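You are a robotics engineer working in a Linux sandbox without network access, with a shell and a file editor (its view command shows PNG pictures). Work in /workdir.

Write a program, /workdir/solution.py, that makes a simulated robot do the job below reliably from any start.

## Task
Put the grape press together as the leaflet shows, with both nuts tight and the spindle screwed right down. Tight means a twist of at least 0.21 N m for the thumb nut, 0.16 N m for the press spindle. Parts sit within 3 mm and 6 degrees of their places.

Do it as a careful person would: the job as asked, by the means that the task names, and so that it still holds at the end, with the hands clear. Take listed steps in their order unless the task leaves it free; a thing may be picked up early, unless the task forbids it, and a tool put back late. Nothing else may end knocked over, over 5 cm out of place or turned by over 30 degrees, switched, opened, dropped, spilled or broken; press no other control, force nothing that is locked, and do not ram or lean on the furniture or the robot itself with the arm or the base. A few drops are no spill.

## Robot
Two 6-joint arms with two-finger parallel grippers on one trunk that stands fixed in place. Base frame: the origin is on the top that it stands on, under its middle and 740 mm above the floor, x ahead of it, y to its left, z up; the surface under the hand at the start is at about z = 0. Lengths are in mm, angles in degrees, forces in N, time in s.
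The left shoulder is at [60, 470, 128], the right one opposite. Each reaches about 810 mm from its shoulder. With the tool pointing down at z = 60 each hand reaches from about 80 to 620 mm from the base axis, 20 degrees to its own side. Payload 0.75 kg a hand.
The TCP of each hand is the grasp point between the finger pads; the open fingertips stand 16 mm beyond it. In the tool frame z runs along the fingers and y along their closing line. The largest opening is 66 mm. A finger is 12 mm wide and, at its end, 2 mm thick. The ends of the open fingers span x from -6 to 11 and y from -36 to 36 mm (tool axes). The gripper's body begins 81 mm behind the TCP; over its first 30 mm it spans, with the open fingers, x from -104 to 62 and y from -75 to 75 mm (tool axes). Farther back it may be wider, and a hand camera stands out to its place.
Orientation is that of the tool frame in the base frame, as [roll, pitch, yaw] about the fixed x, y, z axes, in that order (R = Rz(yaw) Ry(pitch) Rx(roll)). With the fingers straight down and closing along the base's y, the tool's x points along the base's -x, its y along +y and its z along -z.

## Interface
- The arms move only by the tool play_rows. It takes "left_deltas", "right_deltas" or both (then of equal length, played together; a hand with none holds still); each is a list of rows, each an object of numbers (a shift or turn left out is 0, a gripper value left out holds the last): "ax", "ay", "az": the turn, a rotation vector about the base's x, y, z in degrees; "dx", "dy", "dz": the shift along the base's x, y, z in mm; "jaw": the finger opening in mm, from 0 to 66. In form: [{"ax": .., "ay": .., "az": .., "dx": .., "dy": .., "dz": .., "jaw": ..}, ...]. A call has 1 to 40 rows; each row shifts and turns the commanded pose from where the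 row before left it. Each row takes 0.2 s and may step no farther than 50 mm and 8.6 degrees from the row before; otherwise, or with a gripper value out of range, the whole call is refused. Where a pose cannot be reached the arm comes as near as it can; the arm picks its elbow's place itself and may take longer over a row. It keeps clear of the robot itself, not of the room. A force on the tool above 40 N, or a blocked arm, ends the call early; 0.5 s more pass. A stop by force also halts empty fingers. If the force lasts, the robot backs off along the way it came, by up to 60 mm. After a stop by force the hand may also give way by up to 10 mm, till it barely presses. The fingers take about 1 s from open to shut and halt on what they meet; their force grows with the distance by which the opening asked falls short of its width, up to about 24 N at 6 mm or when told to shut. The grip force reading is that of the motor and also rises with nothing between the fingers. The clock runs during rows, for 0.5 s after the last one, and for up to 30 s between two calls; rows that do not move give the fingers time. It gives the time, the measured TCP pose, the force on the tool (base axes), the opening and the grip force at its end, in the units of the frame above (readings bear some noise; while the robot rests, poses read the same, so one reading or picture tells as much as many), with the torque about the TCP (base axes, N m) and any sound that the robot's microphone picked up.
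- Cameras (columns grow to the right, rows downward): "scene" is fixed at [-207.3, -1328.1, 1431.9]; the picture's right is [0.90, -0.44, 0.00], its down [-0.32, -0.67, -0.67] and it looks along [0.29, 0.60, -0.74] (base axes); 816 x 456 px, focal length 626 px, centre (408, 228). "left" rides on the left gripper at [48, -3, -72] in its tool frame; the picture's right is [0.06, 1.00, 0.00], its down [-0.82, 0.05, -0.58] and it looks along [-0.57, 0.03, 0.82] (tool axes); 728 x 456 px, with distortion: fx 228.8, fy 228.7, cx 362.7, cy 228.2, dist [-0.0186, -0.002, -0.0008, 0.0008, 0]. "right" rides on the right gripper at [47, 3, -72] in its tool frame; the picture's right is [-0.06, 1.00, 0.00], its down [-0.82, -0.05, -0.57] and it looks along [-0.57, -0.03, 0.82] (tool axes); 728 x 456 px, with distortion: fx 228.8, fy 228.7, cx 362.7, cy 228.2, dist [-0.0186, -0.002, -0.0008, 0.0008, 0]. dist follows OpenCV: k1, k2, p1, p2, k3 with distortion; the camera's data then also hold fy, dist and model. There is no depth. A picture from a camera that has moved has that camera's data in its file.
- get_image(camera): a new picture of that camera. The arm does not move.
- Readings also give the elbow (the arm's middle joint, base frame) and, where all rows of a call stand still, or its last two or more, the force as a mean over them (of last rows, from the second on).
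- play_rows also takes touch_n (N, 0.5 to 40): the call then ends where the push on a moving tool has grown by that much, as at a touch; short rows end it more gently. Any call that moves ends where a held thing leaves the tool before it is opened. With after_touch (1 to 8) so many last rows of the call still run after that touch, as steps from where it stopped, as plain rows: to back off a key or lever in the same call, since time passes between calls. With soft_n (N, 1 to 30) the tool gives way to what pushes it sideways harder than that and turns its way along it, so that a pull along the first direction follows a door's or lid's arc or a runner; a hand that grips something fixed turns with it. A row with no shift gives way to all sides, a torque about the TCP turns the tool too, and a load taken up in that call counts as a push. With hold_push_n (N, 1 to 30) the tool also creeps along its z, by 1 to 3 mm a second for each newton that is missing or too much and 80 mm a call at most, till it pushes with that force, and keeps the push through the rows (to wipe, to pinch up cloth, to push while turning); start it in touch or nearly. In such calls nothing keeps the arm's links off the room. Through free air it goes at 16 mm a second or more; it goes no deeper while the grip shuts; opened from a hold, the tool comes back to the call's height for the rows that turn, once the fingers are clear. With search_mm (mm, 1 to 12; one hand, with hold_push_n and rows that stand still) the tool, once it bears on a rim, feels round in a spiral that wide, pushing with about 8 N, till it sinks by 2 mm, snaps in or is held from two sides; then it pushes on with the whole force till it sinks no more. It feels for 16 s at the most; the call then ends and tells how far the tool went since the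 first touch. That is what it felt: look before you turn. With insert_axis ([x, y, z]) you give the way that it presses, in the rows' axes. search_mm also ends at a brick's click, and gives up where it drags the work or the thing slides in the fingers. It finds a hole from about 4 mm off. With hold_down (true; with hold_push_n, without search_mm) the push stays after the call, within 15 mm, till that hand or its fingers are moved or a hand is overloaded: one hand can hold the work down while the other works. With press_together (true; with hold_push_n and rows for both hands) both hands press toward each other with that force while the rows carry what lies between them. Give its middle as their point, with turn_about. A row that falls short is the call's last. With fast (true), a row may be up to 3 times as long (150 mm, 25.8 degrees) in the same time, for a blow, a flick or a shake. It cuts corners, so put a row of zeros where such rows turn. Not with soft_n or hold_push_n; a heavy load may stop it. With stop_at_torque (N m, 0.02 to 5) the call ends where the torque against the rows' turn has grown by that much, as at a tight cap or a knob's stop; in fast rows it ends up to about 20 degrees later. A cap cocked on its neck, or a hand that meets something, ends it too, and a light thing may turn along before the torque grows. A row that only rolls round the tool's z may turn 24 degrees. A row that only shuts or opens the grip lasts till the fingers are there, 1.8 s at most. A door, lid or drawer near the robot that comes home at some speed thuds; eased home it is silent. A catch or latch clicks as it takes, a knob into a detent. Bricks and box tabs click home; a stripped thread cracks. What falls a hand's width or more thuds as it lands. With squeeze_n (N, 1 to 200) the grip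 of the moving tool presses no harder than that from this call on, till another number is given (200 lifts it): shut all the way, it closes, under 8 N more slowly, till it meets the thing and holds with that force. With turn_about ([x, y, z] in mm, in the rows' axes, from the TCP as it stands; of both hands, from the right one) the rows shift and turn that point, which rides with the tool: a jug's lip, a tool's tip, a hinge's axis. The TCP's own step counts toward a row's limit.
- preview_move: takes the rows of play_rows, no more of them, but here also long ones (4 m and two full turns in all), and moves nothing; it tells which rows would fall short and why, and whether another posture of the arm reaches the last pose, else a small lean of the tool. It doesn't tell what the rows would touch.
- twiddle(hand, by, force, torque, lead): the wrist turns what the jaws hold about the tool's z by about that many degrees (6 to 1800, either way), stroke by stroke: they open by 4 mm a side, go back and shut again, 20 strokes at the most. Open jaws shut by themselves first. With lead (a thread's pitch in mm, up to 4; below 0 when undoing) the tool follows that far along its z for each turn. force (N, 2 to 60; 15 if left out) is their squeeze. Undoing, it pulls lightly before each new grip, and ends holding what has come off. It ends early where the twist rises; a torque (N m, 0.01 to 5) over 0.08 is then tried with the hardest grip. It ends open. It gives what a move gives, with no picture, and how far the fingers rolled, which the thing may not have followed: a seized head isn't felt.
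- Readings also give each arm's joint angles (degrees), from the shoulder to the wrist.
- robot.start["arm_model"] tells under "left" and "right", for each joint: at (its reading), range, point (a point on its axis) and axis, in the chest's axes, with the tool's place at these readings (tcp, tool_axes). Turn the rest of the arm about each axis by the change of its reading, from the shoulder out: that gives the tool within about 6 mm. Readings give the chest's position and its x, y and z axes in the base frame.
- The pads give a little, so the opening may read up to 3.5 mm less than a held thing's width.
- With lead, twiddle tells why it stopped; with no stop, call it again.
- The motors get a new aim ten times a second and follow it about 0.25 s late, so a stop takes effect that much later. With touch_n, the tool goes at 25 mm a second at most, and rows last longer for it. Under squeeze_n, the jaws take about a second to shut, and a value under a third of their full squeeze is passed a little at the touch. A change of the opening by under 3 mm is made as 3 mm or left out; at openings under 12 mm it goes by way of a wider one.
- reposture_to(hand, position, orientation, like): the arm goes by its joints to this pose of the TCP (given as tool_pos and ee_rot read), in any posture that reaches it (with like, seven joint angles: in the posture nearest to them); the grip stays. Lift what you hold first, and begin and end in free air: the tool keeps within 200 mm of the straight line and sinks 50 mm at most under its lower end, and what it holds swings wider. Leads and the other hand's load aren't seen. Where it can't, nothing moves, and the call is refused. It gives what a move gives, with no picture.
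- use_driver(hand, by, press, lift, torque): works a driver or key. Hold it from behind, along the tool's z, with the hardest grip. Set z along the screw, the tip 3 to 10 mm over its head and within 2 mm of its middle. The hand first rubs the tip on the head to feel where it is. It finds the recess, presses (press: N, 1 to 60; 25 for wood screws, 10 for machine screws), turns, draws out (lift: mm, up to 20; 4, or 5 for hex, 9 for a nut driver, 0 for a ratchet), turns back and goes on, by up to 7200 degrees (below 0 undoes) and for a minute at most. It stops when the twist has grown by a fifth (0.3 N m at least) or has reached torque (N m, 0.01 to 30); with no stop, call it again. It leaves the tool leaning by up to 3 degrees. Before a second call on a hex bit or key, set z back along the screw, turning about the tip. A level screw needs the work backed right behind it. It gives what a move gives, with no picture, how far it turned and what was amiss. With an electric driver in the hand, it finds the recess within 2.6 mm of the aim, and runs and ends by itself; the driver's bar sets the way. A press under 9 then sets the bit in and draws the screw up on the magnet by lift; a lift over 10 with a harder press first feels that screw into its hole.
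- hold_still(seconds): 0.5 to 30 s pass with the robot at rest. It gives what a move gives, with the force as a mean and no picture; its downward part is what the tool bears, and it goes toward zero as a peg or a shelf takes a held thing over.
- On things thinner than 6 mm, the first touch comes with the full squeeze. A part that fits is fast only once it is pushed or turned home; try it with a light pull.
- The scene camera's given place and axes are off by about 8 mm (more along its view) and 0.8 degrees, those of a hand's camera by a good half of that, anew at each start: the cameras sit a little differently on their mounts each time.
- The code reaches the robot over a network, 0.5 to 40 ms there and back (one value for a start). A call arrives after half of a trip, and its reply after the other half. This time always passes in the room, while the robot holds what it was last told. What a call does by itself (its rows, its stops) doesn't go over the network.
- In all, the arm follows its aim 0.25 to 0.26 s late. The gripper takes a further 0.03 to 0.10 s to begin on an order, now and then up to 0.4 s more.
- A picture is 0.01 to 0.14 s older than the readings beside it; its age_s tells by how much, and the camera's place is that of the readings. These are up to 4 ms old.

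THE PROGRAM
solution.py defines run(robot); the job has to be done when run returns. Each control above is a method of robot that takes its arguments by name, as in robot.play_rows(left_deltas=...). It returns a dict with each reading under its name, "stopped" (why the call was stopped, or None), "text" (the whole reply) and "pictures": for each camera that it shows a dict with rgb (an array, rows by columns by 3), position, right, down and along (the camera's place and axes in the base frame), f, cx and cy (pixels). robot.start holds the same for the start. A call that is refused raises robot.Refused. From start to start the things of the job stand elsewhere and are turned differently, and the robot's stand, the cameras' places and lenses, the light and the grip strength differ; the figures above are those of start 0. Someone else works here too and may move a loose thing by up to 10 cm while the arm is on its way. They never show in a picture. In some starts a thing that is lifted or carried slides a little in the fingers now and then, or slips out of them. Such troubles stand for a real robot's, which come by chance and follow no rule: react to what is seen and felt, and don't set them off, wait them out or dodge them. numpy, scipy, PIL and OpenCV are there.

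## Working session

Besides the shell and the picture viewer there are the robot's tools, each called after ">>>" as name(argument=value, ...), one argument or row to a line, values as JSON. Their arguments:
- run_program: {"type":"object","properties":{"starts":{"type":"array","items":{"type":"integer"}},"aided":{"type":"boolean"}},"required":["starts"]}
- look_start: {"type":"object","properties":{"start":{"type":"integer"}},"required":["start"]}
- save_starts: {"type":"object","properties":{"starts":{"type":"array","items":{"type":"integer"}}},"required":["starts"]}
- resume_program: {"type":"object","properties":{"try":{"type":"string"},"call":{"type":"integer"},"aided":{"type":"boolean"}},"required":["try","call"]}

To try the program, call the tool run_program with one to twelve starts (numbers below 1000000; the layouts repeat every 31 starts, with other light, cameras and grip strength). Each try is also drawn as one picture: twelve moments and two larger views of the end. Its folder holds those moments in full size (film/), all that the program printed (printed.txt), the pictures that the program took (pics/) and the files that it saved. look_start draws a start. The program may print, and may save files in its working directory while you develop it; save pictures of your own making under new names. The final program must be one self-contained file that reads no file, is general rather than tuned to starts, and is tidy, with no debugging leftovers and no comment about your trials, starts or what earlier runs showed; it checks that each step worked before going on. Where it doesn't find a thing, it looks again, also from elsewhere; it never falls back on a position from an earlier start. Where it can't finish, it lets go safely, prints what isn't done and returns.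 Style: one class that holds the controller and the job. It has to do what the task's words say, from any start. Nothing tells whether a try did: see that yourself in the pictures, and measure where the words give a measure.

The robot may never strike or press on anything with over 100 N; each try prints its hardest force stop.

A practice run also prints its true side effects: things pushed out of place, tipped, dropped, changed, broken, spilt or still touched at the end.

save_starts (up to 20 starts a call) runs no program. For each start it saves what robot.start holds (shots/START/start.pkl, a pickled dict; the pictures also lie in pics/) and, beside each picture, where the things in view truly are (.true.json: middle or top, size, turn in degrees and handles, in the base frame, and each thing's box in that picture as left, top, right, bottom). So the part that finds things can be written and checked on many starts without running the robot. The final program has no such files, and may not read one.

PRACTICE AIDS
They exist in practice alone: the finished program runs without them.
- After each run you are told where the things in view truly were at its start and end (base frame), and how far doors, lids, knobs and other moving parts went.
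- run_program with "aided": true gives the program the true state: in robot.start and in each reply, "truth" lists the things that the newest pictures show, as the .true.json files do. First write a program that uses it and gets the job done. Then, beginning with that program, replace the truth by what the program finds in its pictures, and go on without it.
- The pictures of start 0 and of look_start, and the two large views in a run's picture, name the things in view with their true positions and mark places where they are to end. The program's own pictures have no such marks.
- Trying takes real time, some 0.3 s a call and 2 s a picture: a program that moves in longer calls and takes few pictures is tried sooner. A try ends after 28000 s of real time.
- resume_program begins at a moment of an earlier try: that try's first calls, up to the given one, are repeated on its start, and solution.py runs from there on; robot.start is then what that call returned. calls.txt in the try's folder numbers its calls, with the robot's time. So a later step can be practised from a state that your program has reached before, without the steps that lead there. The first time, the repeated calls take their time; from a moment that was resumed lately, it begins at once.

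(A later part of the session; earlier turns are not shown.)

```bash
cd /workdir/src; wc -l *.py; cat build.sh; cat a_geo.py b_shape.py c_parts.py
```

```text
   179 a_geo.py
   115 b_shape.py
    97 c_parts.py
   223 d_see.py
   115 e_hand.py
   217 f_move.py
   173 g_look.py
   314 h_handle.py
   121 i_screw.py
   175 j_job.py
     9 s1.py
     4 s2.py
    24 s3.py
   104 x_dev.py
    14 x_prev.py
    65 x_survey.py
  1949 total
#!/bin/bash
# build.sh script.py [run_dir call]  -> development solution.py
cd /workdir/src
cat [a-j]_*.py x_dev.py > ../solution.py
if [ -n "$2" ]; then python -c "
import zlib,base64;print('RESUME=$3;STATE=',repr(base64.b64encode(zlib.compress(open('/workdir/runs/$2/state$3.pkl','rb').read())).decode()))" >> ../solution.py; else echo "RESUME=0;STATE=None" >> ../solution.py; fi
cat $1 >> ../solution.py; python -m py_compile ../solution.py
"""Puts the grape press together with two arms, guided by the hand cameras.

Lengths are in mm and angles in degrees. A pose is a 4x4 matrix, in the base frame unless said otherwise.
"""
from contextlib import suppress
from functools import cache
from itertools import product
from types import SimpleNamespace as Record

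import cv2
import numpy as np
from scipy.optimize import least_squares, linear_sum_assignment
from scipy.spatial.transform import Rotation


# ---------------------------------------------------------------- poses

def frame(place=(0, 0, 0), turn=(0, 0, 0)):
    pose = np.eye(4)
    pose[:3, :3] = cv2.Rodrigues(np.radians(np.array(turn, float)))[0]
    pose[:3, 3] = place
    return pose


def shift(x=0.0, y=0.0, z=0.0):
    return frame((x, y, z))


def about(axis, angle):
    """The turn about the x, y or z axis (0, 1, 2); an array of angles gives an array of poses."""
    pose = np.zeros(np.shape(angle) + (4, 4)) + np.eye(4)
    i, j = (axis + 1) % 3, (axis + 2) % 3
    pose[..., i, i] = pose[..., j, j] = np.cos(np.radians(angle))
    pose[..., j, i] = np.sin(np.radians(angle))
    pose[..., i, j] = -pose[..., j, i]
    return pose


def pointing(yaw, lean=0.0):
    """A tool that points down, its camera facing yaw and its fingers swung toward there by lean."""
    return about(2, yaw) @ about(1, 180 - lean)


def inverse(pose):
    return np.linalg.inv(pose)


def carry(pose, points):
    return np.asarray(points, float) @ np.swapaxes(pose[..., :3, :3], -1, -2) + (
        pose[..., None, :3, 3] if np.ndim(points) > 1 else pose[..., :3, 3])


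def twist(pose):
    """A pose as its shift and its rotation vector."""
    return np.concatenate([pose[..., :3, 3], Rotation.from_matrix(pose[..., :3, :3]).as_rotvec(degrees=True)], -1)


def between(a, b, share):
    turn = frame(turn=share * twist(inverse(a) @ b)[3:])
    return shift(*(share * (b[:3, 3] - a[:3, 3]))) @ a @ turn


def level(pose):
    """The pose set down flat on the table."""
    return shift(*pose[:2, 3]) @ about(2, heading(pose[:, 0]))


def heading(vector):
    return np.degrees(np.arctan2(vector[1], vector[0]))


def tilt(pose):
    return np.degrees(np.arccos(np.clip(pose[2, 2], -1, 1)))


def wrapped(angle, period=360):
    return (angle + period / 2) % period - period / 2


def length(vectors):
    return np.linalg.norm(vectors, axis=-1)


def apart(a, b):
    """The level distance between two poses."""
    return length(a[:2, 3] - b[:2, 3])


# ---------------------------------------------------------------- the arm
# Joints: waist, shoulder, elbow, forearm roll, wrist pitch, wrist roll.

SHOULDER = {"left": shift(60, 470, 128), "right": shift(60, -470, 128)}
UPPER_ARM, FOREARM, HAND = shift(60, 0, 300), shift(300), shift(200) @ about(1, 90)
JOINT_LOW = {"left": np.array([-75, -95, 24, -120, 15, -168]), "right": np.array([-110, -95, 24, -120, 15, -168])}
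JOINT_HIGH = {"left": np.array([75, 66, 165, 120, 121, 168]), "right": np.array([75, 66, 165, 120, 121, 168])}
JOINT_MIDDLE = np.array([0, 10, 70, 0, 90, 0])
# Friction and weight keep a joint off its aim. These are first guesses at the aim's lead while a joint turns back and on,
# and what each mm of reach adds to it, and a heavy part in the hand to that.
LEAD = np.array([[-0.13, -1.0, -0.7, -0.15, -0.3, -0.2], [0.13, -0.2, -0.1, 0.15, 0.15, 0.2]])
LEAD_PER_MM, LOAD_PER_MM = np.array([[[-0.0024], [0]], [[-0.0014], [-0.0007]]]) * (0, 1, 0, 0, 0, 0)
SMALLEST_TURN = np.array([0.04, 0.1, 0.06, 0.25, 0.3, 0.25])
# A calibration holds six joint offsets, six joint gains, the shoulder's shift and the camera's twist.
CALIBRATION_SPREAD = np.r_[1.5, 1.5, 1.5, 4, 2, 4, [0.006] * 6, 1.5, 1.5, 1.5, 4, 4, 4, 0.5, 0.5, 0.5]


def links(side, joints):
    """The poses of the elbow, the wrist and the tool."""
    q = np.moveaxis(np.asarray(joints, float), -1, 0)
    elbow = SHOULDER[side] @ about(2, q[0]) @ about(1, q[1]) @ UPPER_ARM @ about(1, q[2] - 90)
    wrist = elbow @ about(0, q[3]) @ FOREARM @ about(1, q[4])
    return elbow, wrist, wrist @ about(0, q[5]) @ HAND


def solve(side, tool):
    """The joint angles of a tool pose; beyond reach they are those of the stretched arm."""
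    wrist = inverse(SHOULDER[side]) @ tool @ inverse(HAND)
    x, y, z = wrist[:3, 3]
    out, upper, fore = np.hypot(x, y), length(UPPER_ARM[:3, 3]), FOREARM[0, 3]
    span = np.hypot(out, z)
    rise = np.arctan2(z, out) + np.arccos(np.clip((upper ** 2 + span ** 2 - fore ** 2) / (2 * upper * span), -1, 1))
    shoulder = heading(UPPER_ARM[[0, 2], 3]) - np.degrees(rise)
    pitch = -heading((out - upper * np.cos(rise), z - upper * np.sin(rise)))
    m = (about(2, heading((x, y))) @ about(1, pitch)).T @ wrist
    return np.array([heading((x, y)), shoulder, pitch - shoulder + 90, heading((-m[2, 0], m[1, 0])),
                     np.degrees(np.arccos(np.clip(m[0, 0], -1, 1))), heading((m[0, 2], m[0, 1]))])


def joint_room(side, joints):
    return np.minimum(joints - JOINT_LOW[side], JOINT_HIGH[side] - joints).min(-1)


def joint_errors(joints, calibration):
    return calibration[:6] + calibration[6:12] * (joints - JOINT_MIDDLE)


def true_links(side, joints, calibration):
    return [shift(*calibration[12:15]) @ pose for pose in links(side, joints + joint_errors(joints, calibration))]


def rows_between(pose, goal):
    """Rows that lead from one commanded pose to another, rounded as the robot does it, and the pose they end in."""
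    def step():
        return np.r_[goal[:3, 3] - pose[:3, 3], twist(goal @ inverse(pose))[3:]]

    rows = []
    for parts in range(int(max(length(step().reshape(2, 3)) / (49, 8.5))) + 1, 0, -1):
        row = np.r_[(step()[:3] / parts).round(1), (step()[3:] / parts).round(2)]
        pose = frame(pose[:3, 3] + row[:3], row[3:]) @ shift(*-pose[:3, 3]) @ pose
        rows.append(dict(zip(("dx", "dy", "dz", "ax", "ay", "az"), row.tolist())))
    return rows, pose


def calibrated(mounts, sightings):
    """The calibration of each arm and the pan's pose that best explain the sightings of the pan and the fingers.

    A sighting is a side, its joints (None for the fingers), the pose in the camera frame and its weights."""
    def unpack(values):
        return {"left": values[:21], "right": values[21:42]}, shift(*values[42:44]) @ about(2, values[44])

    def misses(values):
        calibrations, pan = unpack(values)
        cameras = {side: mounts[side] @ frame(own[15:18], own[18:]) for side, own in calibrations.items()}
        errors = [values[:42] / np.tile(CALIBRATION_SPREAD, 2)]
        for (side, of_pan), (joints, seen, weights) in groups.items():
            pose = cameras[side] @ seen
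            if of_pan:
                pose = inverse(pan) @ true_links(side, joints, calibrations[side])[2] @ pose
            error = (weights @ twist(inverse(pose))[..., None])[..., 0]
            errors.append((error / (1 + np.square(error).sum(1, keepdims=True) / 30) ** 0.35).ravel())
        return np.concatenate(errors)

    groups, start = {}, np.zeros(45)
    for side, joints, seen, weights in sightings:
        groups.setdefault((side, joints is not None), []).append((joints, seen, weights))
        if joints is not None:
            pan = links(side, joints)[2] @ mounts[side] @ seen
            start[42:] = *pan[:2, 3], heading(pan[:, 0])
    groups = {key: [np.array(column) for column in zip(*rows)] for key, rows in groups.items()}
    return unpack(least_squares(misses, start, x_scale=np.r_[np.tile(CALIBRATION_SPREAD, 2), 5, 5, 1], ftol=1e-5).x)


# ---------------------------------------------------------------- solids
# A solid is (pose, half sizes, bore): a box where bore is None, else a drum or tube about its z.

def box(x, y, z, pose=np.eye(4)):
    """A box between the given pairs of coordinates."""
    span = np.array([x, y, z], float)
    return pose @ frame(span.mean(1)), np.ptp(span, axis=1) / 2, None


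def drum(radius, z, pose=np.eye(4), bore=0.0):
    return box((-radius, radius), (-radius, radius), z, pose)[:2] + (bore,)


def placed(pose, solids):
    return [(pose @ own, half, bore) for own, half, bore in solids]


def gaps(points, solids, horizon=80.0):
    """Each point's distance from the nearest solid, up to the horizon; below zero inside one."""
    nearest = np.full(len(points), horizon)
    low, high = points.min(0) - horizon, points.max(0) + horizon
    for pose, half, bore in solids:
        extent = np.abs(pose[:3, :3]) @ half
        if (pose[:3, 3] + extent < low).any() or (pose[:3, 3] - extent > high).any():
            continue
        local = np.abs(pose[:3, :3].T @ (points - pose[:3, 3]).T)
        out = local - half[:, None]
        if bore is not None:
            radius = np.hypot(local[0], local[1])
            out = np.stack([np.maximum(radius - half[0], bore - radius) if bore else radius - half[0], out[2]])
        nearest = np.minimum(nearest, np.sqrt((np.maximum(out, 0) ** 2).sum(0)) + np.minimum(out.max(0), 0))
    return nearest


def hidden(eye, points, solids):
    """Which points a solid hides from the eye."""
    distance = length(eye - points)
    rays = (eye - points) / distance[:, None]
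    along, blocked = np.full(len(points), 1.0), np.zeros(len(points), bool)
    for _ in range(18):
        gap = gaps(points + np.minimum(along, distance)[:, None] * rays, solids)
        blocked |= gap < -0.05
        along += np.maximum(gap, 1 + 0.12 * along)
    return blocked


# ---------------------------------------------------------------- edges
# Edges are rows of a point and the unit tangent there.

def line(a, b, step=2.5):
    a, b = np.array(a, float), np.array(b, float)
    size = length(b - a)
    along = np.linspace(min(1.5 / size, 0.25), 1 - min(1.5 / size, 0.25), int(np.clip(size / step, 3, 30)))
    return np.c_[a + along[:, None] * (b - a), np.tile((b - a) / size, (len(along), 1))]


def circle(radius, z, x=0.0, y=0.0):
    angle = np.linspace(0, 2 * np.pi, int(np.clip(2.5 * radius, 12, 90)), endpoint=False)
    cos, sin = np.cos(angle), np.sin(angle)
    return np.c_[x + radius * cos, y + radius * sin, 0 * cos + z, -sin, cos, 0 * cos]


def rectangle(x, y, z):
    corners = [(x, y, z), (-x, y, z), (-x, -y, z), (x, -y, z)]
    return np.vstack([line(corners[k - 1], corners[k]) for k in range(4)])


def uprights(x, y, z):
    return np.vstack([line((i * x, j * y, z[0]), (i * x, j * y, z[1])) for i, j in product((-1, 1), (-1, 1))])


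def moved(pose, edges):
    return np.c_[carry(pose, edges[:, :3]), edges[:, 3:] @ pose[:3, :3].T]


def flanks(solid, eye):
    """The two straight outlines of a drum as the eye sees it."""
    pose, (radius, _, half), _ = solid
    x, y, _ = carry(inverse(pose), eye)
    spread = np.degrees(np.arccos(min(radius / np.hypot(x, y), 1)))
    side = line((radius, 0, -half), (radius, 0, half))
    return np.vstack([moved(pose @ about(2, heading((x, y)) + turn), side) for turn in (-spread, spread)])


def outline(centre, radius, eye):
    """A ball as the eye sees it."""
    x, y, z = eye - centre
    return moved(shift(*centre) @ about(2, heading((x, y))) @ about(1, heading((z, np.hypot(x, y)))), circle(radius, 0))


# ---------------------------------------------------------------- shapes

def shape(solids, edges, drums=(), balls=(), period=0, patch=None):
    """A thing's solids and what shows of it: sharp edges, the flanks of drums and the outlines of balls.

    It looks the same after a turn by period about its z (0: by any). The patch is a tint, a height and the
    flat figure by which it is found on the table."""
    return Record(solids=list(solids), edges=np.vstack(edges), drums=list(drums), balls=list(balls), period=period,
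                  patch=patch, rest=np.eye(4))


def joined(members):
    """Several shapes, each given with its pose, as one."""
    return shape([solid for own, pose in members for solid in placed(pose, own.solids)],
                 [moved(pose, own.edges) for own, pose in members],
                 [solid for own, pose in members for solid in placed(pose, own.drums)],
                 [(carry(pose, centre), radius) for own, pose in members for centre, radius in own.balls])


def visible_edges(own, eye):
    edges = np.vstack([own.edges] + [flanks(solid, eye) for solid in own.drums]
                      + [outline(centre, radius, eye) for centre, radius in own.balls])
    return edges[~hidden(eye, edges[:, :3], own.solids)]


# ---------------------------------------------------------------- the parts
# Each part's origin is the middle of its underside, as it stands in the press.

FLOOR, RING_TOP, POST_TOP, STUD_TOP, POCKET_RADIUS, POST_RADIUS = 24.0, 38.0, 156.0, 188.0, 70.45, 115.0
PLATE_SEAT, HOOP_SEAT, BEAM_SEAT, NUT_SEAT, SPINDLE_SEAT = 40.5, 100.0, 150.0, 170.0, 127.0
FLAT = (-20, 20)


def pan_shape():
    tangent = np.tan(np.radians(15))
    pocket = np.vstack([line((57.8, -57.8 * tangent, RING_TOP), (57.8, 57.8 * tangent, RING_TOP), 6),
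                        line((82.15, -82.15 * tangent, RING_TOP), (82.15, 82.15 * tangent, RING_TOP), 8),
                        moved(shift(POCKET_RADIUS), rectangle(6.4, 14.3, RING_TOP))[::2]])
    rim = np.vstack([circle(95.3, RING_TOP), circle(100.4, RING_TOP)])
    edges = [moved(about(2, 30 * k), pocket) for k in range(12)]
    edges.append(rim[(np.abs(rim[:, 1]) > 18) & ((np.abs(rim[:, 0]) > 20) | (rim[:, 1] > 0))])
    solids = [drum(83.6, (0, RING_TOP), bore=58.3), drum(100.5, (0, RING_TOP), bore=95.3), drum(100, (0, FLOOR)),
              box((-17.4, 17.4), (-121, -100), (10, RING_TOP))]
    posts = []
    for side in (-1, 1):
        post = shift(side * POST_RADIUS)
        edges += [line((side * 17.4, -101, RING_TOP), (side * 17.4, -121, RING_TOP)),
                  moved(post, rectangle(16, 15.7, RING_TOP - 1.8))]
        solids.append(box((-16, 16), (-15.6, 15.6), (0, RING_TOP - 1.9), post))
        posts += [drum(7.5, (RING_TOP, POST_TOP), post), drum(4, (POST_TOP, STUD_TOP), post)]
    patch = [drum(101, FLAT), box((-131, 131), (-15, 15), FLAT), box((-17, 17), (-121, 0), FLAT)]
    return shape(solids + posts, edges, posts, period=360, patch=("red", RING_TOP, patch))


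def turned_shape(steps, tint, bore=None):
    """A stack of drums, each given by its radius and the height of its top."""
    tops = [0] + [top for _, top in steps]
    drums = [drum(radius, (tops[k], top)) for k, (radius, top) in enumerate(steps)]
    edges = [circle(radius, z) for k, (radius, top) in enumerate(steps) for z in (tops[k], top)]
    edges += [circle(bore, tops[-1])] if bore else []
    return shape(drums, edges, drums, patch=(tint, max(steps)[1], [drum(max(steps)[0], FLAT)]))


def brick_shape(x, y, height, period, tint, more=()):
    return shape([box((-x, x), (-y, y), (0, height))],
                 [rectangle(x, y, height), rectangle(x, y, 0), uprights(x, y, (0, height)), *more],
                 period=period, patch=(tint, height, [box((-x, x), (-y, y), FLAT)]))


def beam_shape():
    beam = brick_shape(131.8, 15.8, 20, 180, "red", [circle(14, 28), circle(6.2, 28)]
                       + [circle(4.5, 20, side * POST_RADIUS) for side in (-1, 1)])
    beam.drums = [drum(14, (20, 28))]
    beam.solids += beam.drums
    return beam


def spindle_shape():
    bar = shift(z=BAR_HEIGHT) @ about(0, 90)
    drums = [drum(4.7, (1, 21)), drum(5.7, (23, 51)), drum(13.2, (51, 79.5)), drum(4.35, (-41, 41), bar)]
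    knobs = [drum(5, (side * 43, side * 53), bar) for side in (-1, 1)]
    return shape(drums + knobs, 2 * [circle(13.2, 51), circle(13.2, 79.5), circle(3.4, 0)], drums,
                 2 * [((0, side * 48, BAR_HEIGHT), 8) for side in (-1, 1)], 180)


def at_rest(own, rest, period, patch):
    """A shape as it lies on the table; rest is its pose there."""
    lying = joined([(own, rest)])
    lying.period, lying.patch, lying.rest = period, patch, rest
    return lying


BAR_HEIGHT = 70.0
PAN, BEAM, SPINDLE = pan_shape(), beam_shape(), spindle_shape()
DRAIN = turned_shape([(56.5, 12), (8.4, 33.3)], "warm")
PLATE = turned_shape([(62.5, 12), (16.9, 82), (12, 85)], "warm")
NUT = turned_shape([(8, 4), (15, 14)], "warm", 4.1)
HOOP = shape([drum(84, (0, 18), bore=80), drum(84, (14, 18), bore=65.2)], [circle(84, 18), circle(65.2, 18), circle(84, 0)],
             period=30, patch=("dark", 18, [drum(84, FLAT, bore=65)]))
STAVE = shape([box((-14, 14), (-6, 6), (2.3, 87.7)), box((-12.55, 12.55), (-4.55, 4.55), (0, 90))],
              [rectangle(12.55, 4.55, 90), rectangle(14, 6, 87.7), rectangle(14, 6, 2.3), uprights(14, 6, (2.3, 87.7))],
              period=180)
RACK = brick_shape(72, 45, 25.5, 180, "warm")
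SLOTS = [shift(x, y, 6) for x, y in product((-46, 0, 46), (-27, 27))]
FULL_RACK = at_rest(joined([(RACK, np.eye(4))] + [(STAVE, slot) for slot in SLOTS]), np.eye(4), 180, RACK.patch)
BLOCK = brick_shape(29.7, 29.7, 59.5, 90, "warm", [circle(7.2, 59.5)])
SPINDLE_REST = shift(z=13.2) @ about(1, 90) @ shift(z=-BAR_HEIGHT)
LYING_SPINDLE = at_rest(SPINDLE, SPINDLE_REST, 360, ("dark", 13, [drum(7.5, FLAT, shift(0, y)) for y in (-48, 48)]))
LYING_STAVES = [at_rest(STAVE, shift(z=z) @ about(2, yaw) @ about(axis, 90) @ shift(z=-45), 180,
                        ("warm", 2 * z, [box((-45, 45), (-y, y), FLAT)])) for axis, yaw, y, z in ((0, 90, 14, 6), (1, 0, 6, 14))]
SHEET = shift(z=1) @ about(1, -60) @ shift(150.5)
LEAFLET = shape([box((-150, 150), (-211, 211), (-20, 0), SHEET)], [moved(SHEET, rectangle(150.5, 211.5, 0))], period=50,
                patch=("pale", 12, [box((7, 40), (-211, 211), FLAT)]))


def finger_shape(gap):
    """The outlines of the fingertips, in the tool frame."""
    outlines = (((-0.4, 0, 16), (9.1, 0, 16)), ((9.1, 2.3, 16), (14.6, 12, -9.1)), ((-0.4, 0, 16), (-17.2, 4.8, -28.5)))
    return shape([], [line(*(np.add(ends, (0, gap / 2 - 0.1, 0)) * (1, side, 1)), 1.5)
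                      for ends in outlines for side in (-1, 1)])
```

```bash
cd /workdir/src; cat d_see.py e_hand.py
```

```text
# ---------------------------------------------------------------- pictures

def finger_shadow(gap):
    """Sets of points in the tool frame whose hulls cover the fingers and their carriages in the hand camera's picture."""
    blade = [(9.5, -1, 18), (-8, -1, 18), (9.5, 4, 18), (16, 14, -9), (23, 25, -33), (-30, 2, -45), (-30, 5, -80), (0, 7, -66)]
    carriage = [(27, 12, -42), (27, 200, -42), (-20, 200, -80), (-30, 5, -80)]
    return [np.add(points, (0, gap / 2, 0)) * (1, side, 1) for points in (blade, carriage) for side in (-1, 1)]


def make_view(picture, camera, tool, gap):
    view = Record(pose=camera, eye=camera[:3, 3], image=cv2.GaussianBlur(picture["rgb"].astype(np.float32), (0, 0), 0.6),
                  focal=np.array([picture["f"], picture.get("fy", picture["f"])]),
                  centre=np.array([picture["cx"], picture["cy"]]), lens=picture.get("dist", np.zeros(5)))
    cover = np.zeros(view.image.shape[:2], np.uint8)
    for finger in finger_shadow(gap):
        local = carry(inverse(camera) @ tool, finger)
        pixels = local[:, :2] / np.maximum(local[:, 2:], 2) * view.focal + view.centre
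        cv2.fillConvexPoly(cover, cv2.convexHull(pixels.astype(np.int32)), 1)
    cover[[0, -1]] = cover[:, [0, -1]] = 1
    view.free = cv2.dilate(cover, np.ones((5, 5), np.uint8)) == 0
    return view


def project(view, points):
    local = (points - view.eye) @ view.pose[:3, :3]
    x, y = np.clip(np.moveaxis(local[..., :2] / np.maximum(local[..., 2:], 1e-3), -1, 0), -2.4, 2.4)
    k1, k2, p1, p2 = view.lens[:4]
    square = x * x + y * y
    radial = 1 + k1 * square + k2 * square ** 2
    return view.centre + view.focal * np.stack([x * radial + 2 * p1 * x * y + p2 * (square + 2 * x * x),
                                                y * radial + 2 * p2 * x * y + p1 * (square + 2 * y * y)], -1)


def sample(image, pixels, smooth=cv2.INTER_LINEAR):
    return cv2.remap(image, pixels.astype(np.float32), None, smooth, borderMode=cv2.BORDER_REPLICATE)


def in_sight(view, pixels):
    column, row = np.moveaxis(np.clip(pixels.round(), 0, np.array(view.free.shape[::-1]) - 1).astype(int), -1, 0)
    return view.free[row, column]


def seek_edges(view, edges, radius):
    """Looks across each edge for a step in colour; gives its pixel, the direction of search and the step's sign (0: none)."""
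    pixels = project(view, edges[:, :3])
    along = project(view, edges[:, :3] + 0.2 * edges[:, 3:]) - pixels
    along /= length(along)[:, None] + 1e-9
    across = along[:, ::-1] * (-1, 1)
    steps = np.arange(-radius - 1, radius + 1.1, 0.5)
    track = pixels[:, None] + steps[:, None] * across[:, None]
    colour = sum(sample(view.image, track + k * along[:, None], cv2.INTER_CUBIC) for k in (-1, 0, 1)) / 3
    change = colour[:, 2:] - colour[:, :-2]
    slope = length(change)
    before, middle, after = slope[:, :-2], slope[:, 1:-1], slope[:, 2:]
    strength = middle / np.sqrt(colour[:, 2:-2].mean(2).clip(0) / 100 + 0.2)
    appeal = np.sqrt(strength) * ((middle >= before) & (middle > after)) * np.exp(-(steps[2:-2] / radius) ** 2)
    best = np.arange(len(edges)), appeal.argmax(1)
    curve = np.minimum(before - 2 * middle + after, -1e-6)[best]
    found = pixels + (steps[2:-2][best[1]] + np.clip(0.25 * (before - after)[best] / curve, -0.5, 0.5))[:, None] * across
    real = (appeal[best] > 0) & (strength[best] > 4) & in_sight(view, found)
    return found, across, real * np.sign(change[:, 1:-1][best].sum(1))


def fit(view, own, guess, spread, others=(), start=None, radii=(7, 5, 3.5, 2.5, 2)):
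    """Lays a shape's edges on the picture. spread is the doubt in the guess, as a twist in the shape's frame."""
    pose, stiffness = guess if start is None else start, np.diag(1 / np.square(spread))
    nudges = np.array([frame(step[:3], step[3:]) for step in np.eye(7, 6, -1) * 0.01])
    for radius in radii:
        if radius in (radii[0], radii[-2]):
            whole = visible_edges(own, carry(inverse(pose), view.eye))
            edges = whole[in_sight(view, project(view, carry(pose, whole[:, :3])))]
            if len(edges) and len(others):
                edges = edges[~hidden(view.eye, carry(pose, edges[:, :3]), others)]
            if len(edges) < 10:
                return NO_FIT
        found, across, sign = seek_edges(view, moved(pose, edges), radius)
        scale = max(0.45, radius / 5)
        for _ in range(3):
            misses = ((project(view, carry(pose @ nudges, edges[:, :3])) - found) * across).sum(-1)
            miss, slopes = misses[0], (misses[1:] - misses[0]) / 0.01
            weights = np.abs(sign) / (scale ** 2 + miss ** 2) * min(0.2, 20 / len(edges))
            weighted = slopes * weights
            weighted -= np.outer(weighted @ sign, weights * sign) / (weights.sum() + 11)   # blur may swell what is bright
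            information = weighted @ slopes.T
            step = -np.linalg.solve(information + stiffness, weighted @ miss + stiffness @ twist(inverse(guess) @ pose))
            pose = pose @ frame(step[:3], step[3:])
    return Record(pose=pose, match=np.mean(np.abs(sign) * np.exp(-(miss / 0.8) ** 2)), share=len(edges) / len(whole),
                  information=information, frame=pose, doubt=np.linalg.inv(information + stiffness))


NO_FIT = Record(pose=None, match=0.0, share=0.0)
LOOSE = (40, 40, 30, 6, 6, 10)
PLAN_STEP = 3.0
PLAN = np.stack(np.meshgrid(np.arange(-110, 780, PLAN_STEP), np.arange(-780, 700, PLAN_STEP), indexing="ij"), -1)


def covered(view, solids):
    """The pixels in which the solids show."""
    cover = np.zeros(view.free.shape, np.uint8)
    for pose, half, bore in solids:
        rim = circle(1, 1)[:, :3] if bore is not None else np.array(list(product((-1, 1), (-1, 1), (1,))))
        corners = np.vstack([rim, -rim]) * (half + 2)
        points = carry(pose, (corners + np.linspace(0, 1, 5)[:, None, None, None] * (corners[:, None] - corners)).reshape(-1, 3))
        points = points[(points - view.eye) @ view.pose[:3, 2] > 0.35 * length(points - view.eye)]
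        if len(points):
            cv2.fillConvexPoly(cover, cv2.convexHull(project(view, points).astype(np.int32)), 1)
    return cover > 0


def grain(image):
    """The slope of a picture as complex numbers of doubled angle, so that an edge reads alike from both sides."""
    slope = np.atleast_3d(cv2.Sobel(image, -1, 1, 0) + 1j * cv2.Sobel(image, -1, 0, 1)) / 8
    return (slope ** 2).sum(2)


def plan_view(view, height, others):
    """The picture laid on a level plane: each spot's tints and grain, and whether it is seen."""
    pixels = project(view, np.dstack([PLAN, np.full(PLAN.shape[:2], height)]))
    seen = in_sight(view, pixels) & (length(PLAN - view.eye[:2]) < 1.7 * (view.eye[2] - height))
    if seen.sum() < 200:
        return None
    rows, columns = (np.flatnonzero(seen.any(axis)) for axis in (1, 0))
    window = slice(rows[0], rows[-1] + 1), slice(columns[0], columns[-1] + 1)
    pixels, seen = pixels[window], seen[window]
    colour = sample(view.image, pixels) + 4
    tints = colour[seen] / colour[seen].mean(1, keepdims=True)
    colour /= np.median(tints[np.ptp(tints, axis=1) <= np.median(np.ptp(tints, axis=1))], axis=0)
    red, green, blue = np.moveaxis(colour, -1, 0)
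    reddish = np.clip((1 - green / red - 0.42) / 0.12, 0, 1)
    coloured = np.clip((1 - blue / red - 0.11) / 0.1, 0, 1)
    ground = cv2.morphologyEx(cv2.blur(red * seen, (3, 3)), cv2.MORPH_CLOSE, np.ones((17, 17), np.uint8)) + 1
    slope = grain(np.log(colour))
    return dict(spots=PLAN[window], seen=seen * (1 - sample(covered(view, others).astype(np.float32), pixels)),
                red=reddish, warm=coloured * (1 - reddish), coloured=coloured, grain=slope / (np.abs(slope) + 0.003),
                dark=np.clip((1 - red / ground - 0.12) / 0.4, 0, 1) * (1 - coloured),
                pale=np.clip((red / np.median(red[seen]) - 1.15) / 0.2, 0, 1) * (1 - coloured))


def likely_places(view, own, count, others=()):
    """Poses on the table at which the shape's patch of colour and its outline best match the picture."""
    tint, height, patch = own.patch
    plan = plan_view(view, height, others)
    if plan is None:
        return []

    def mean(layer, weights, total=None):
        weights = (weights / (total or weights.sum())).astype(np.float32)
        return cv2.filter2D((layer * plan["seen"]).astype(np.float32), -1, weights, borderType=cv2.BORDER_CONSTANT)

    reach = int(max(length(pose[:2, 3]) + length(half[:2]) for pose, half, _ in patch) / PLAN_STEP) + 8
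    grid = np.mgrid[-reach:reach + 1, -reach:reach + 1, 0:1].reshape(3, -1).T * PLAN_STEP
    yaws = np.arange(-own.period / 2, own.period / 2, 180 / reach) if own.period else [0.0]
    scores = []
    for yaw in yaws:
        figure, body = (gaps(carry(shift(z=z) @ about(2, -yaw), grid), solids).reshape(2 * reach + 1, -1)
                        for z, solids in ((0, patch), (height - 2, own.solids)))
        inner, outer, rim = figure < -1, (figure > 3) & (figure < 13), grain(np.clip(0.5 - body / PLAN_STEP, 0, 1))
        seen = mean(1, inner)
        score = mean(plan[tint], inner) - 0.5 * mean(plan[tint if tint in ("dark", "pale") else "coloured"], outer)
        score += sum(mean(part(plan["grain"]), part(rim), np.abs(rim).sum()) for part in (np.real, np.imag))
        scores.append(score / np.maximum(seen, 0.8) * (seen > 0.4) * (mean(plan[tint], inner) > 0.3))
    scores, places = np.array(scores), []
    while len(places) < count and scores.max() > 0.7:
        turn, row, column = np.unravel_index(scores.argmax(), scores.shape)
        spot = plan["spots"][row, column]
        places.append(shift(*spot) @ about(2, yaws[turn]))
        alike = np.abs(wrapped(np.subtract(yaws, yaws[turn]), own.period or 360)) < 40
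        scores[alike[:, None, None] & (length(plan["spots"] - spot) < 20)] = 0
    return places


def best_fit(view, own, guess, spread, tries, others=(), pivot=np.eye(4), enough=0.72):
    """Fits from the guess and from poses scattered round it; gives the best match.

    spread is a twist in the frame pivot, which is given in the shape's frame."""
    own, guess = joined([(own, inverse(pivot))]), guess @ pivot
    random, best = np.random.default_rng(0), NO_FIT
    for attempt in range(tries):
        offset = random.normal(size=6) * np.minimum(spread, (5, 5, 5, 3, 3, 3)) * min(attempt / 3, 1)
        result = fit(view, own, guess, spread, others, start=guess @ frame(offset[:3], offset[3:]))
        best = max(best, result, key=merit)
        if best.match > enough:
            break
    if best is not NO_FIT:
        best.pose = best.pose @ inverse(pivot)
    return best


def merit(result):
    return result.match * min(result.share / 0.5, 1)


def doubt_at(pose, result):
    """The covariance of a fit, as that of a twist in the frame of this pose."""
    relative = inverse(pose) @ result.frame
    levers = np.array([twist(relative @ frame(step[:3], step[3:]) @ inverse(relative)) for step in 0.01 * np.eye(6)]) / 0.01
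    return levers.T @ result.doubt @ levers + np.diag(np.square([0.1] * 3 + [0.05] * 3))


def fused(part, base, part_again, base_again):
    """The poses of a part and its base from one view, bettered by how the two stand to each other in a second view."""
    news = twist(inverse(part.pose) @ base.pose @ inverse(base_again.pose) @ part_again.pose)
    doubts = [doubt_at(part.pose, part), doubt_at(part.pose, base)]
    weighed = np.linalg.solve(sum(doubts) + doubt_at(part_again.pose, part_again) + doubt_at(part_again.pose, base_again), news)
    own, other = (part.pose @ frame(step[:3], step[3:]) for step in (doubts[0] @ weighed, -doubts[1] @ weighed))
    return own, other @ inverse(part.pose) @ base.pose


def right_way_round(views, pan):
    """The pan's ring looks alike after each twelfth of a turn; this gives the turn that also suits its posts and spout."""
    results = [[fit(view, PAN, pan @ about(2, turn), (3, 3, 3, 1, 1, 1), radii=(4, 2.5, 2)) for turn in range(0, 360, 30)]
               for view in views]
    return 30 * np.sum([[(result.match - 0.45) * result.share for result in row] for row in results], axis=0).argmax()


def sighting(view, result):
    """A fit as the thing's pose in the camera frame, with the matrix that weighs a miss of it."""
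    seen = inverse(view.pose) @ result.pose
    wobble = np.array([twist(inverse(seen) @ frame(w[:3], w[3:]) @ seen) for w in np.diag([0.5] * 3 + [0.1] * 3)])
    doubt = np.linalg.inv(result.information + 1e-4 * np.eye(6)) + wobble.T @ wobble
    return seen, np.linalg.cholesky(np.linalg.inv(doubt)).T


# ---------------------------------------------------------------- the hand and its grasps
# Balls are rows of a centre and a radius.

PAD, TIPS = np.array([3.5, 0, 10]), np.array([2.5, 0, 16])   # the middle of the pads and of their ends, in the tool frame
WIDE = 66.0
FINGER_SECTIONS = np.array([(-70, -22, 22, 9, 28), (-45, -30, 28, 6, 25), (-20, -15, 17, 3, 16), (0, -7, 12.5, 1, 8),
                            (16, -2, 9.5, 0, 2.2)])   # at each z: from x, to x, from y, to y
BODY = np.array([(x, y, -92, 13) for x in (-17, 17) for y in range(-68, 69, 17)]
                + [(x, y, -104, 21) for x in (-50, -72, -94) for y in (-12, 12)]
                + [(52, 0, -86, 17), (62, 0, -108, 24), (-45, 0, -135, 32), (0, 0, -135, 45), (0, 0, -190, 42)], float)
FOREARM_BALLS = np.array([(x, 0, 0, 36) for x in range(0, 300, 40)], float)
ROBOT = [drum(52, (0, 900))] + [solid for side in (-1, 1) for solid in (
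    drum(108, (0, 25), shift(60, side * 470)), drum(68, (0, 165), shift(60, side * 470)))]


@cache
def hand_balls(gap):
    """The hand, with a margin that grows toward the wrist."""
    balls = []
    for z in (16, 10, 3, -5, -14, -24, -35, -46, -58, -70):
        x0, x1, y0, y1 = (np.interp(z, FINGER_SECTIONS[:, 0], column) for column in FINGER_SECTIONS.T[1:])
        balls += [(x, side * (gap / 2 + y), z, 0)
                  for x, y, side in product(np.linspace(x0, x1, 2 + int((x1 - x0) / 14)), (y0, y1), (-1, 1))]
    balls = np.vstack([balls, BODY])
    balls[:, 3] += np.clip(-0.05 * balls[:, 2], 0, 5)
    return balls


def hand_solids(gap):
    return [box((-115, 75), (-82, 82), (-190, -75))] + [
        box((x0, x1), (-gap / 2 - y, gap / 2 + y), z) for x0, x1, y, z in ((-30, 28, 28, (-75, -20)), (-15, 17, 16, (-20, 0)),
                                                                          (-7, 13, 8, (0, 16)))]


def skin(solids):
    """Balls of no radius along the solids' outer lines."""
    balls = []
    for pose, (x, y, z), bore in solids:
        edges = [circle(x, height)[::2] for height in np.linspace(-z, z, 2 + int(z / 7))] if bore is not None else [
            rectangle(x, y, -z)[::2], rectangle(x, y, z)[::2], uprights(x, y, (-z, z))[::4]]
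        balls.append(carry(pose, np.vstack(edges)[:, :3]))
    return np.pad(np.vstack(balls), ((0, 0), (0, 1)))


def room(poses, balls, solids, table=True):
    """For each pose, how far the balls that ride on it are from the solids and from the table."""
    points = carry(poses, balls[:, :3])
    nearest = gaps(points.reshape(-1, 3), solids).reshape(points.shape[:-1])
    return ((np.minimum(nearest, points[..., 2]) if table else nearest) - balls[:, 3]).min(-1)


def grasp(point, width, yaw=0, lean=0, roll=0, cost=0.0):
    """The pads' middle at a point of a part, with the hand leaning about the closing line and rolled across it."""
    return Record(pose=shift(*point) @ pointing(yaw, lean) @ about(0, roll) @ shift(*-PAD), width=width, lean=lean,
                  cost=cost + abs(lean) / 20 + (lean < 0) * 0.3)


def leaning(x, y, tips, width, leans, yaw=0, cost=0.0):
    """Grasps whose fingertips reach down to the height tips."""
    return [grasp((x, y, tips + 6 * (np.cos(np.radians(lean)) + np.sin(np.radians(abs(lean))))), width, yaw, lean, cost=cost)
            for lean in leans]


LEANS = (0, 10, 20, 30, 42, -12, -24, -36, -46)
STAVE.grasps = (leaning(0, 0, 71, 12, LEANS[:8]) + leaning(0, 0, 78, 12, (0, 10), cost=1.5)
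                + leaning(0, 0, 73, 28, LEANS[:8], 90, cost=1.0))
DRAIN.grasps = leaning(0, 0, 16, 17, LEANS)
PLATE.grasps = leaning(0, 0, 60, 34, LEANS)
HOOP.grasps = leaning(0, 74.6, 9.5, 19, LEANS) + leaning(0, -74.6, 9.5, 19, LEANS)
BEAM.grasps = leaning(0, 0, 4, 32, LEANS)
NUT.grasps = leaning(0, 0, 4, 30, LEANS) + leaning(0, 0, 4, 30, (3, 6), cost=3)
SPINDLE.grasps = [grasp((0, -26, BAR_HEIGHT), 9, yaw, lean, roll, cost=(yaw < 0) * 0.7)
                  for yaw, lean, roll in product((90, -90), (0, 20, -20), (-115, -90, -66, -52, 52, 66, 90, 115))]
# Threads: the heights at which a part begins to screw and is down; the fingertips' height on it, with its slack; the width at
# which it is turned; how far the fingers open and lift between strokes; and the twist in N m at which it is tight.
NUT.thread = Record(start=177.5, seat=NUT_SEAT, pitch=1.25, turns=6, grip=6.8, slack=1.8, width=30, opening=40, lift=0, tight=0.21)
SPINDLE.thread = Record(start=139.5, seat=SPINDLE_SEAT, pitch=2.0, turns=7, grip=65, slack=4, width=26, opening=45, lift=24, tight=0.16)


def camera_on(target, distance, turn):
    """The tool pose with this turn from which the camera sees the target well above the fingers."""
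    return shift(*(target - carry(turn, np.array([48, 0, -72]) + distance * np.array([-0.12, 0, 1])))) @ turn


def target(base, seat, depth, steepest=90):
    """A place for a part: its seat on a base (None: the table), how deep it enters and how far the hand may lean."""
    return Record(base=base, seat=seat, depth=depth, steepest=steepest)


def seat_of(place):
    return place.seat if place.base is None else place.base.pose @ place.seat


# Views of the pan for the calibration: swing, lean and roll of the hand, and the camera's distance.
PAN_VIEWS = ((0, 15, 0, 330), (-40, 25, 60, 330), (0, 15, 120, 310), (0, 35, 0, 360), (40, 25, -60, 330), (0, 15, -120, 310),
             (0, 0, -20, 290), (60, 25, 0, 340), (-60, 25, 20, 340), (0, 10, 75, 300), (0, 10, -75, 300), (0, 25, 0, 420))


MOST_SETBACKS = 30


class Setback(Exception):
    """A step went wrong; it may be tried again."""


def looks_of(own):
    """The ways in which a loose shape may lie on the table."""
    return LYING_STAVES if own is STAVE else [LYING_SPINDLE] if own is SPINDLE else [own]


STOCK = (("right", "rack", RACK), ("left", "rack", RACK), ("left", "hoop", HOOP), ("left", "beam", BEAM),
         ("left", "thumb nut", NUT), ("left", "thumb nut", NUT), ("right", "pressing plate", PLATE),
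         ("right", "block", BLOCK), ("right", "spindle", SPINDLE), ("right", "drain board", DRAIN))
```

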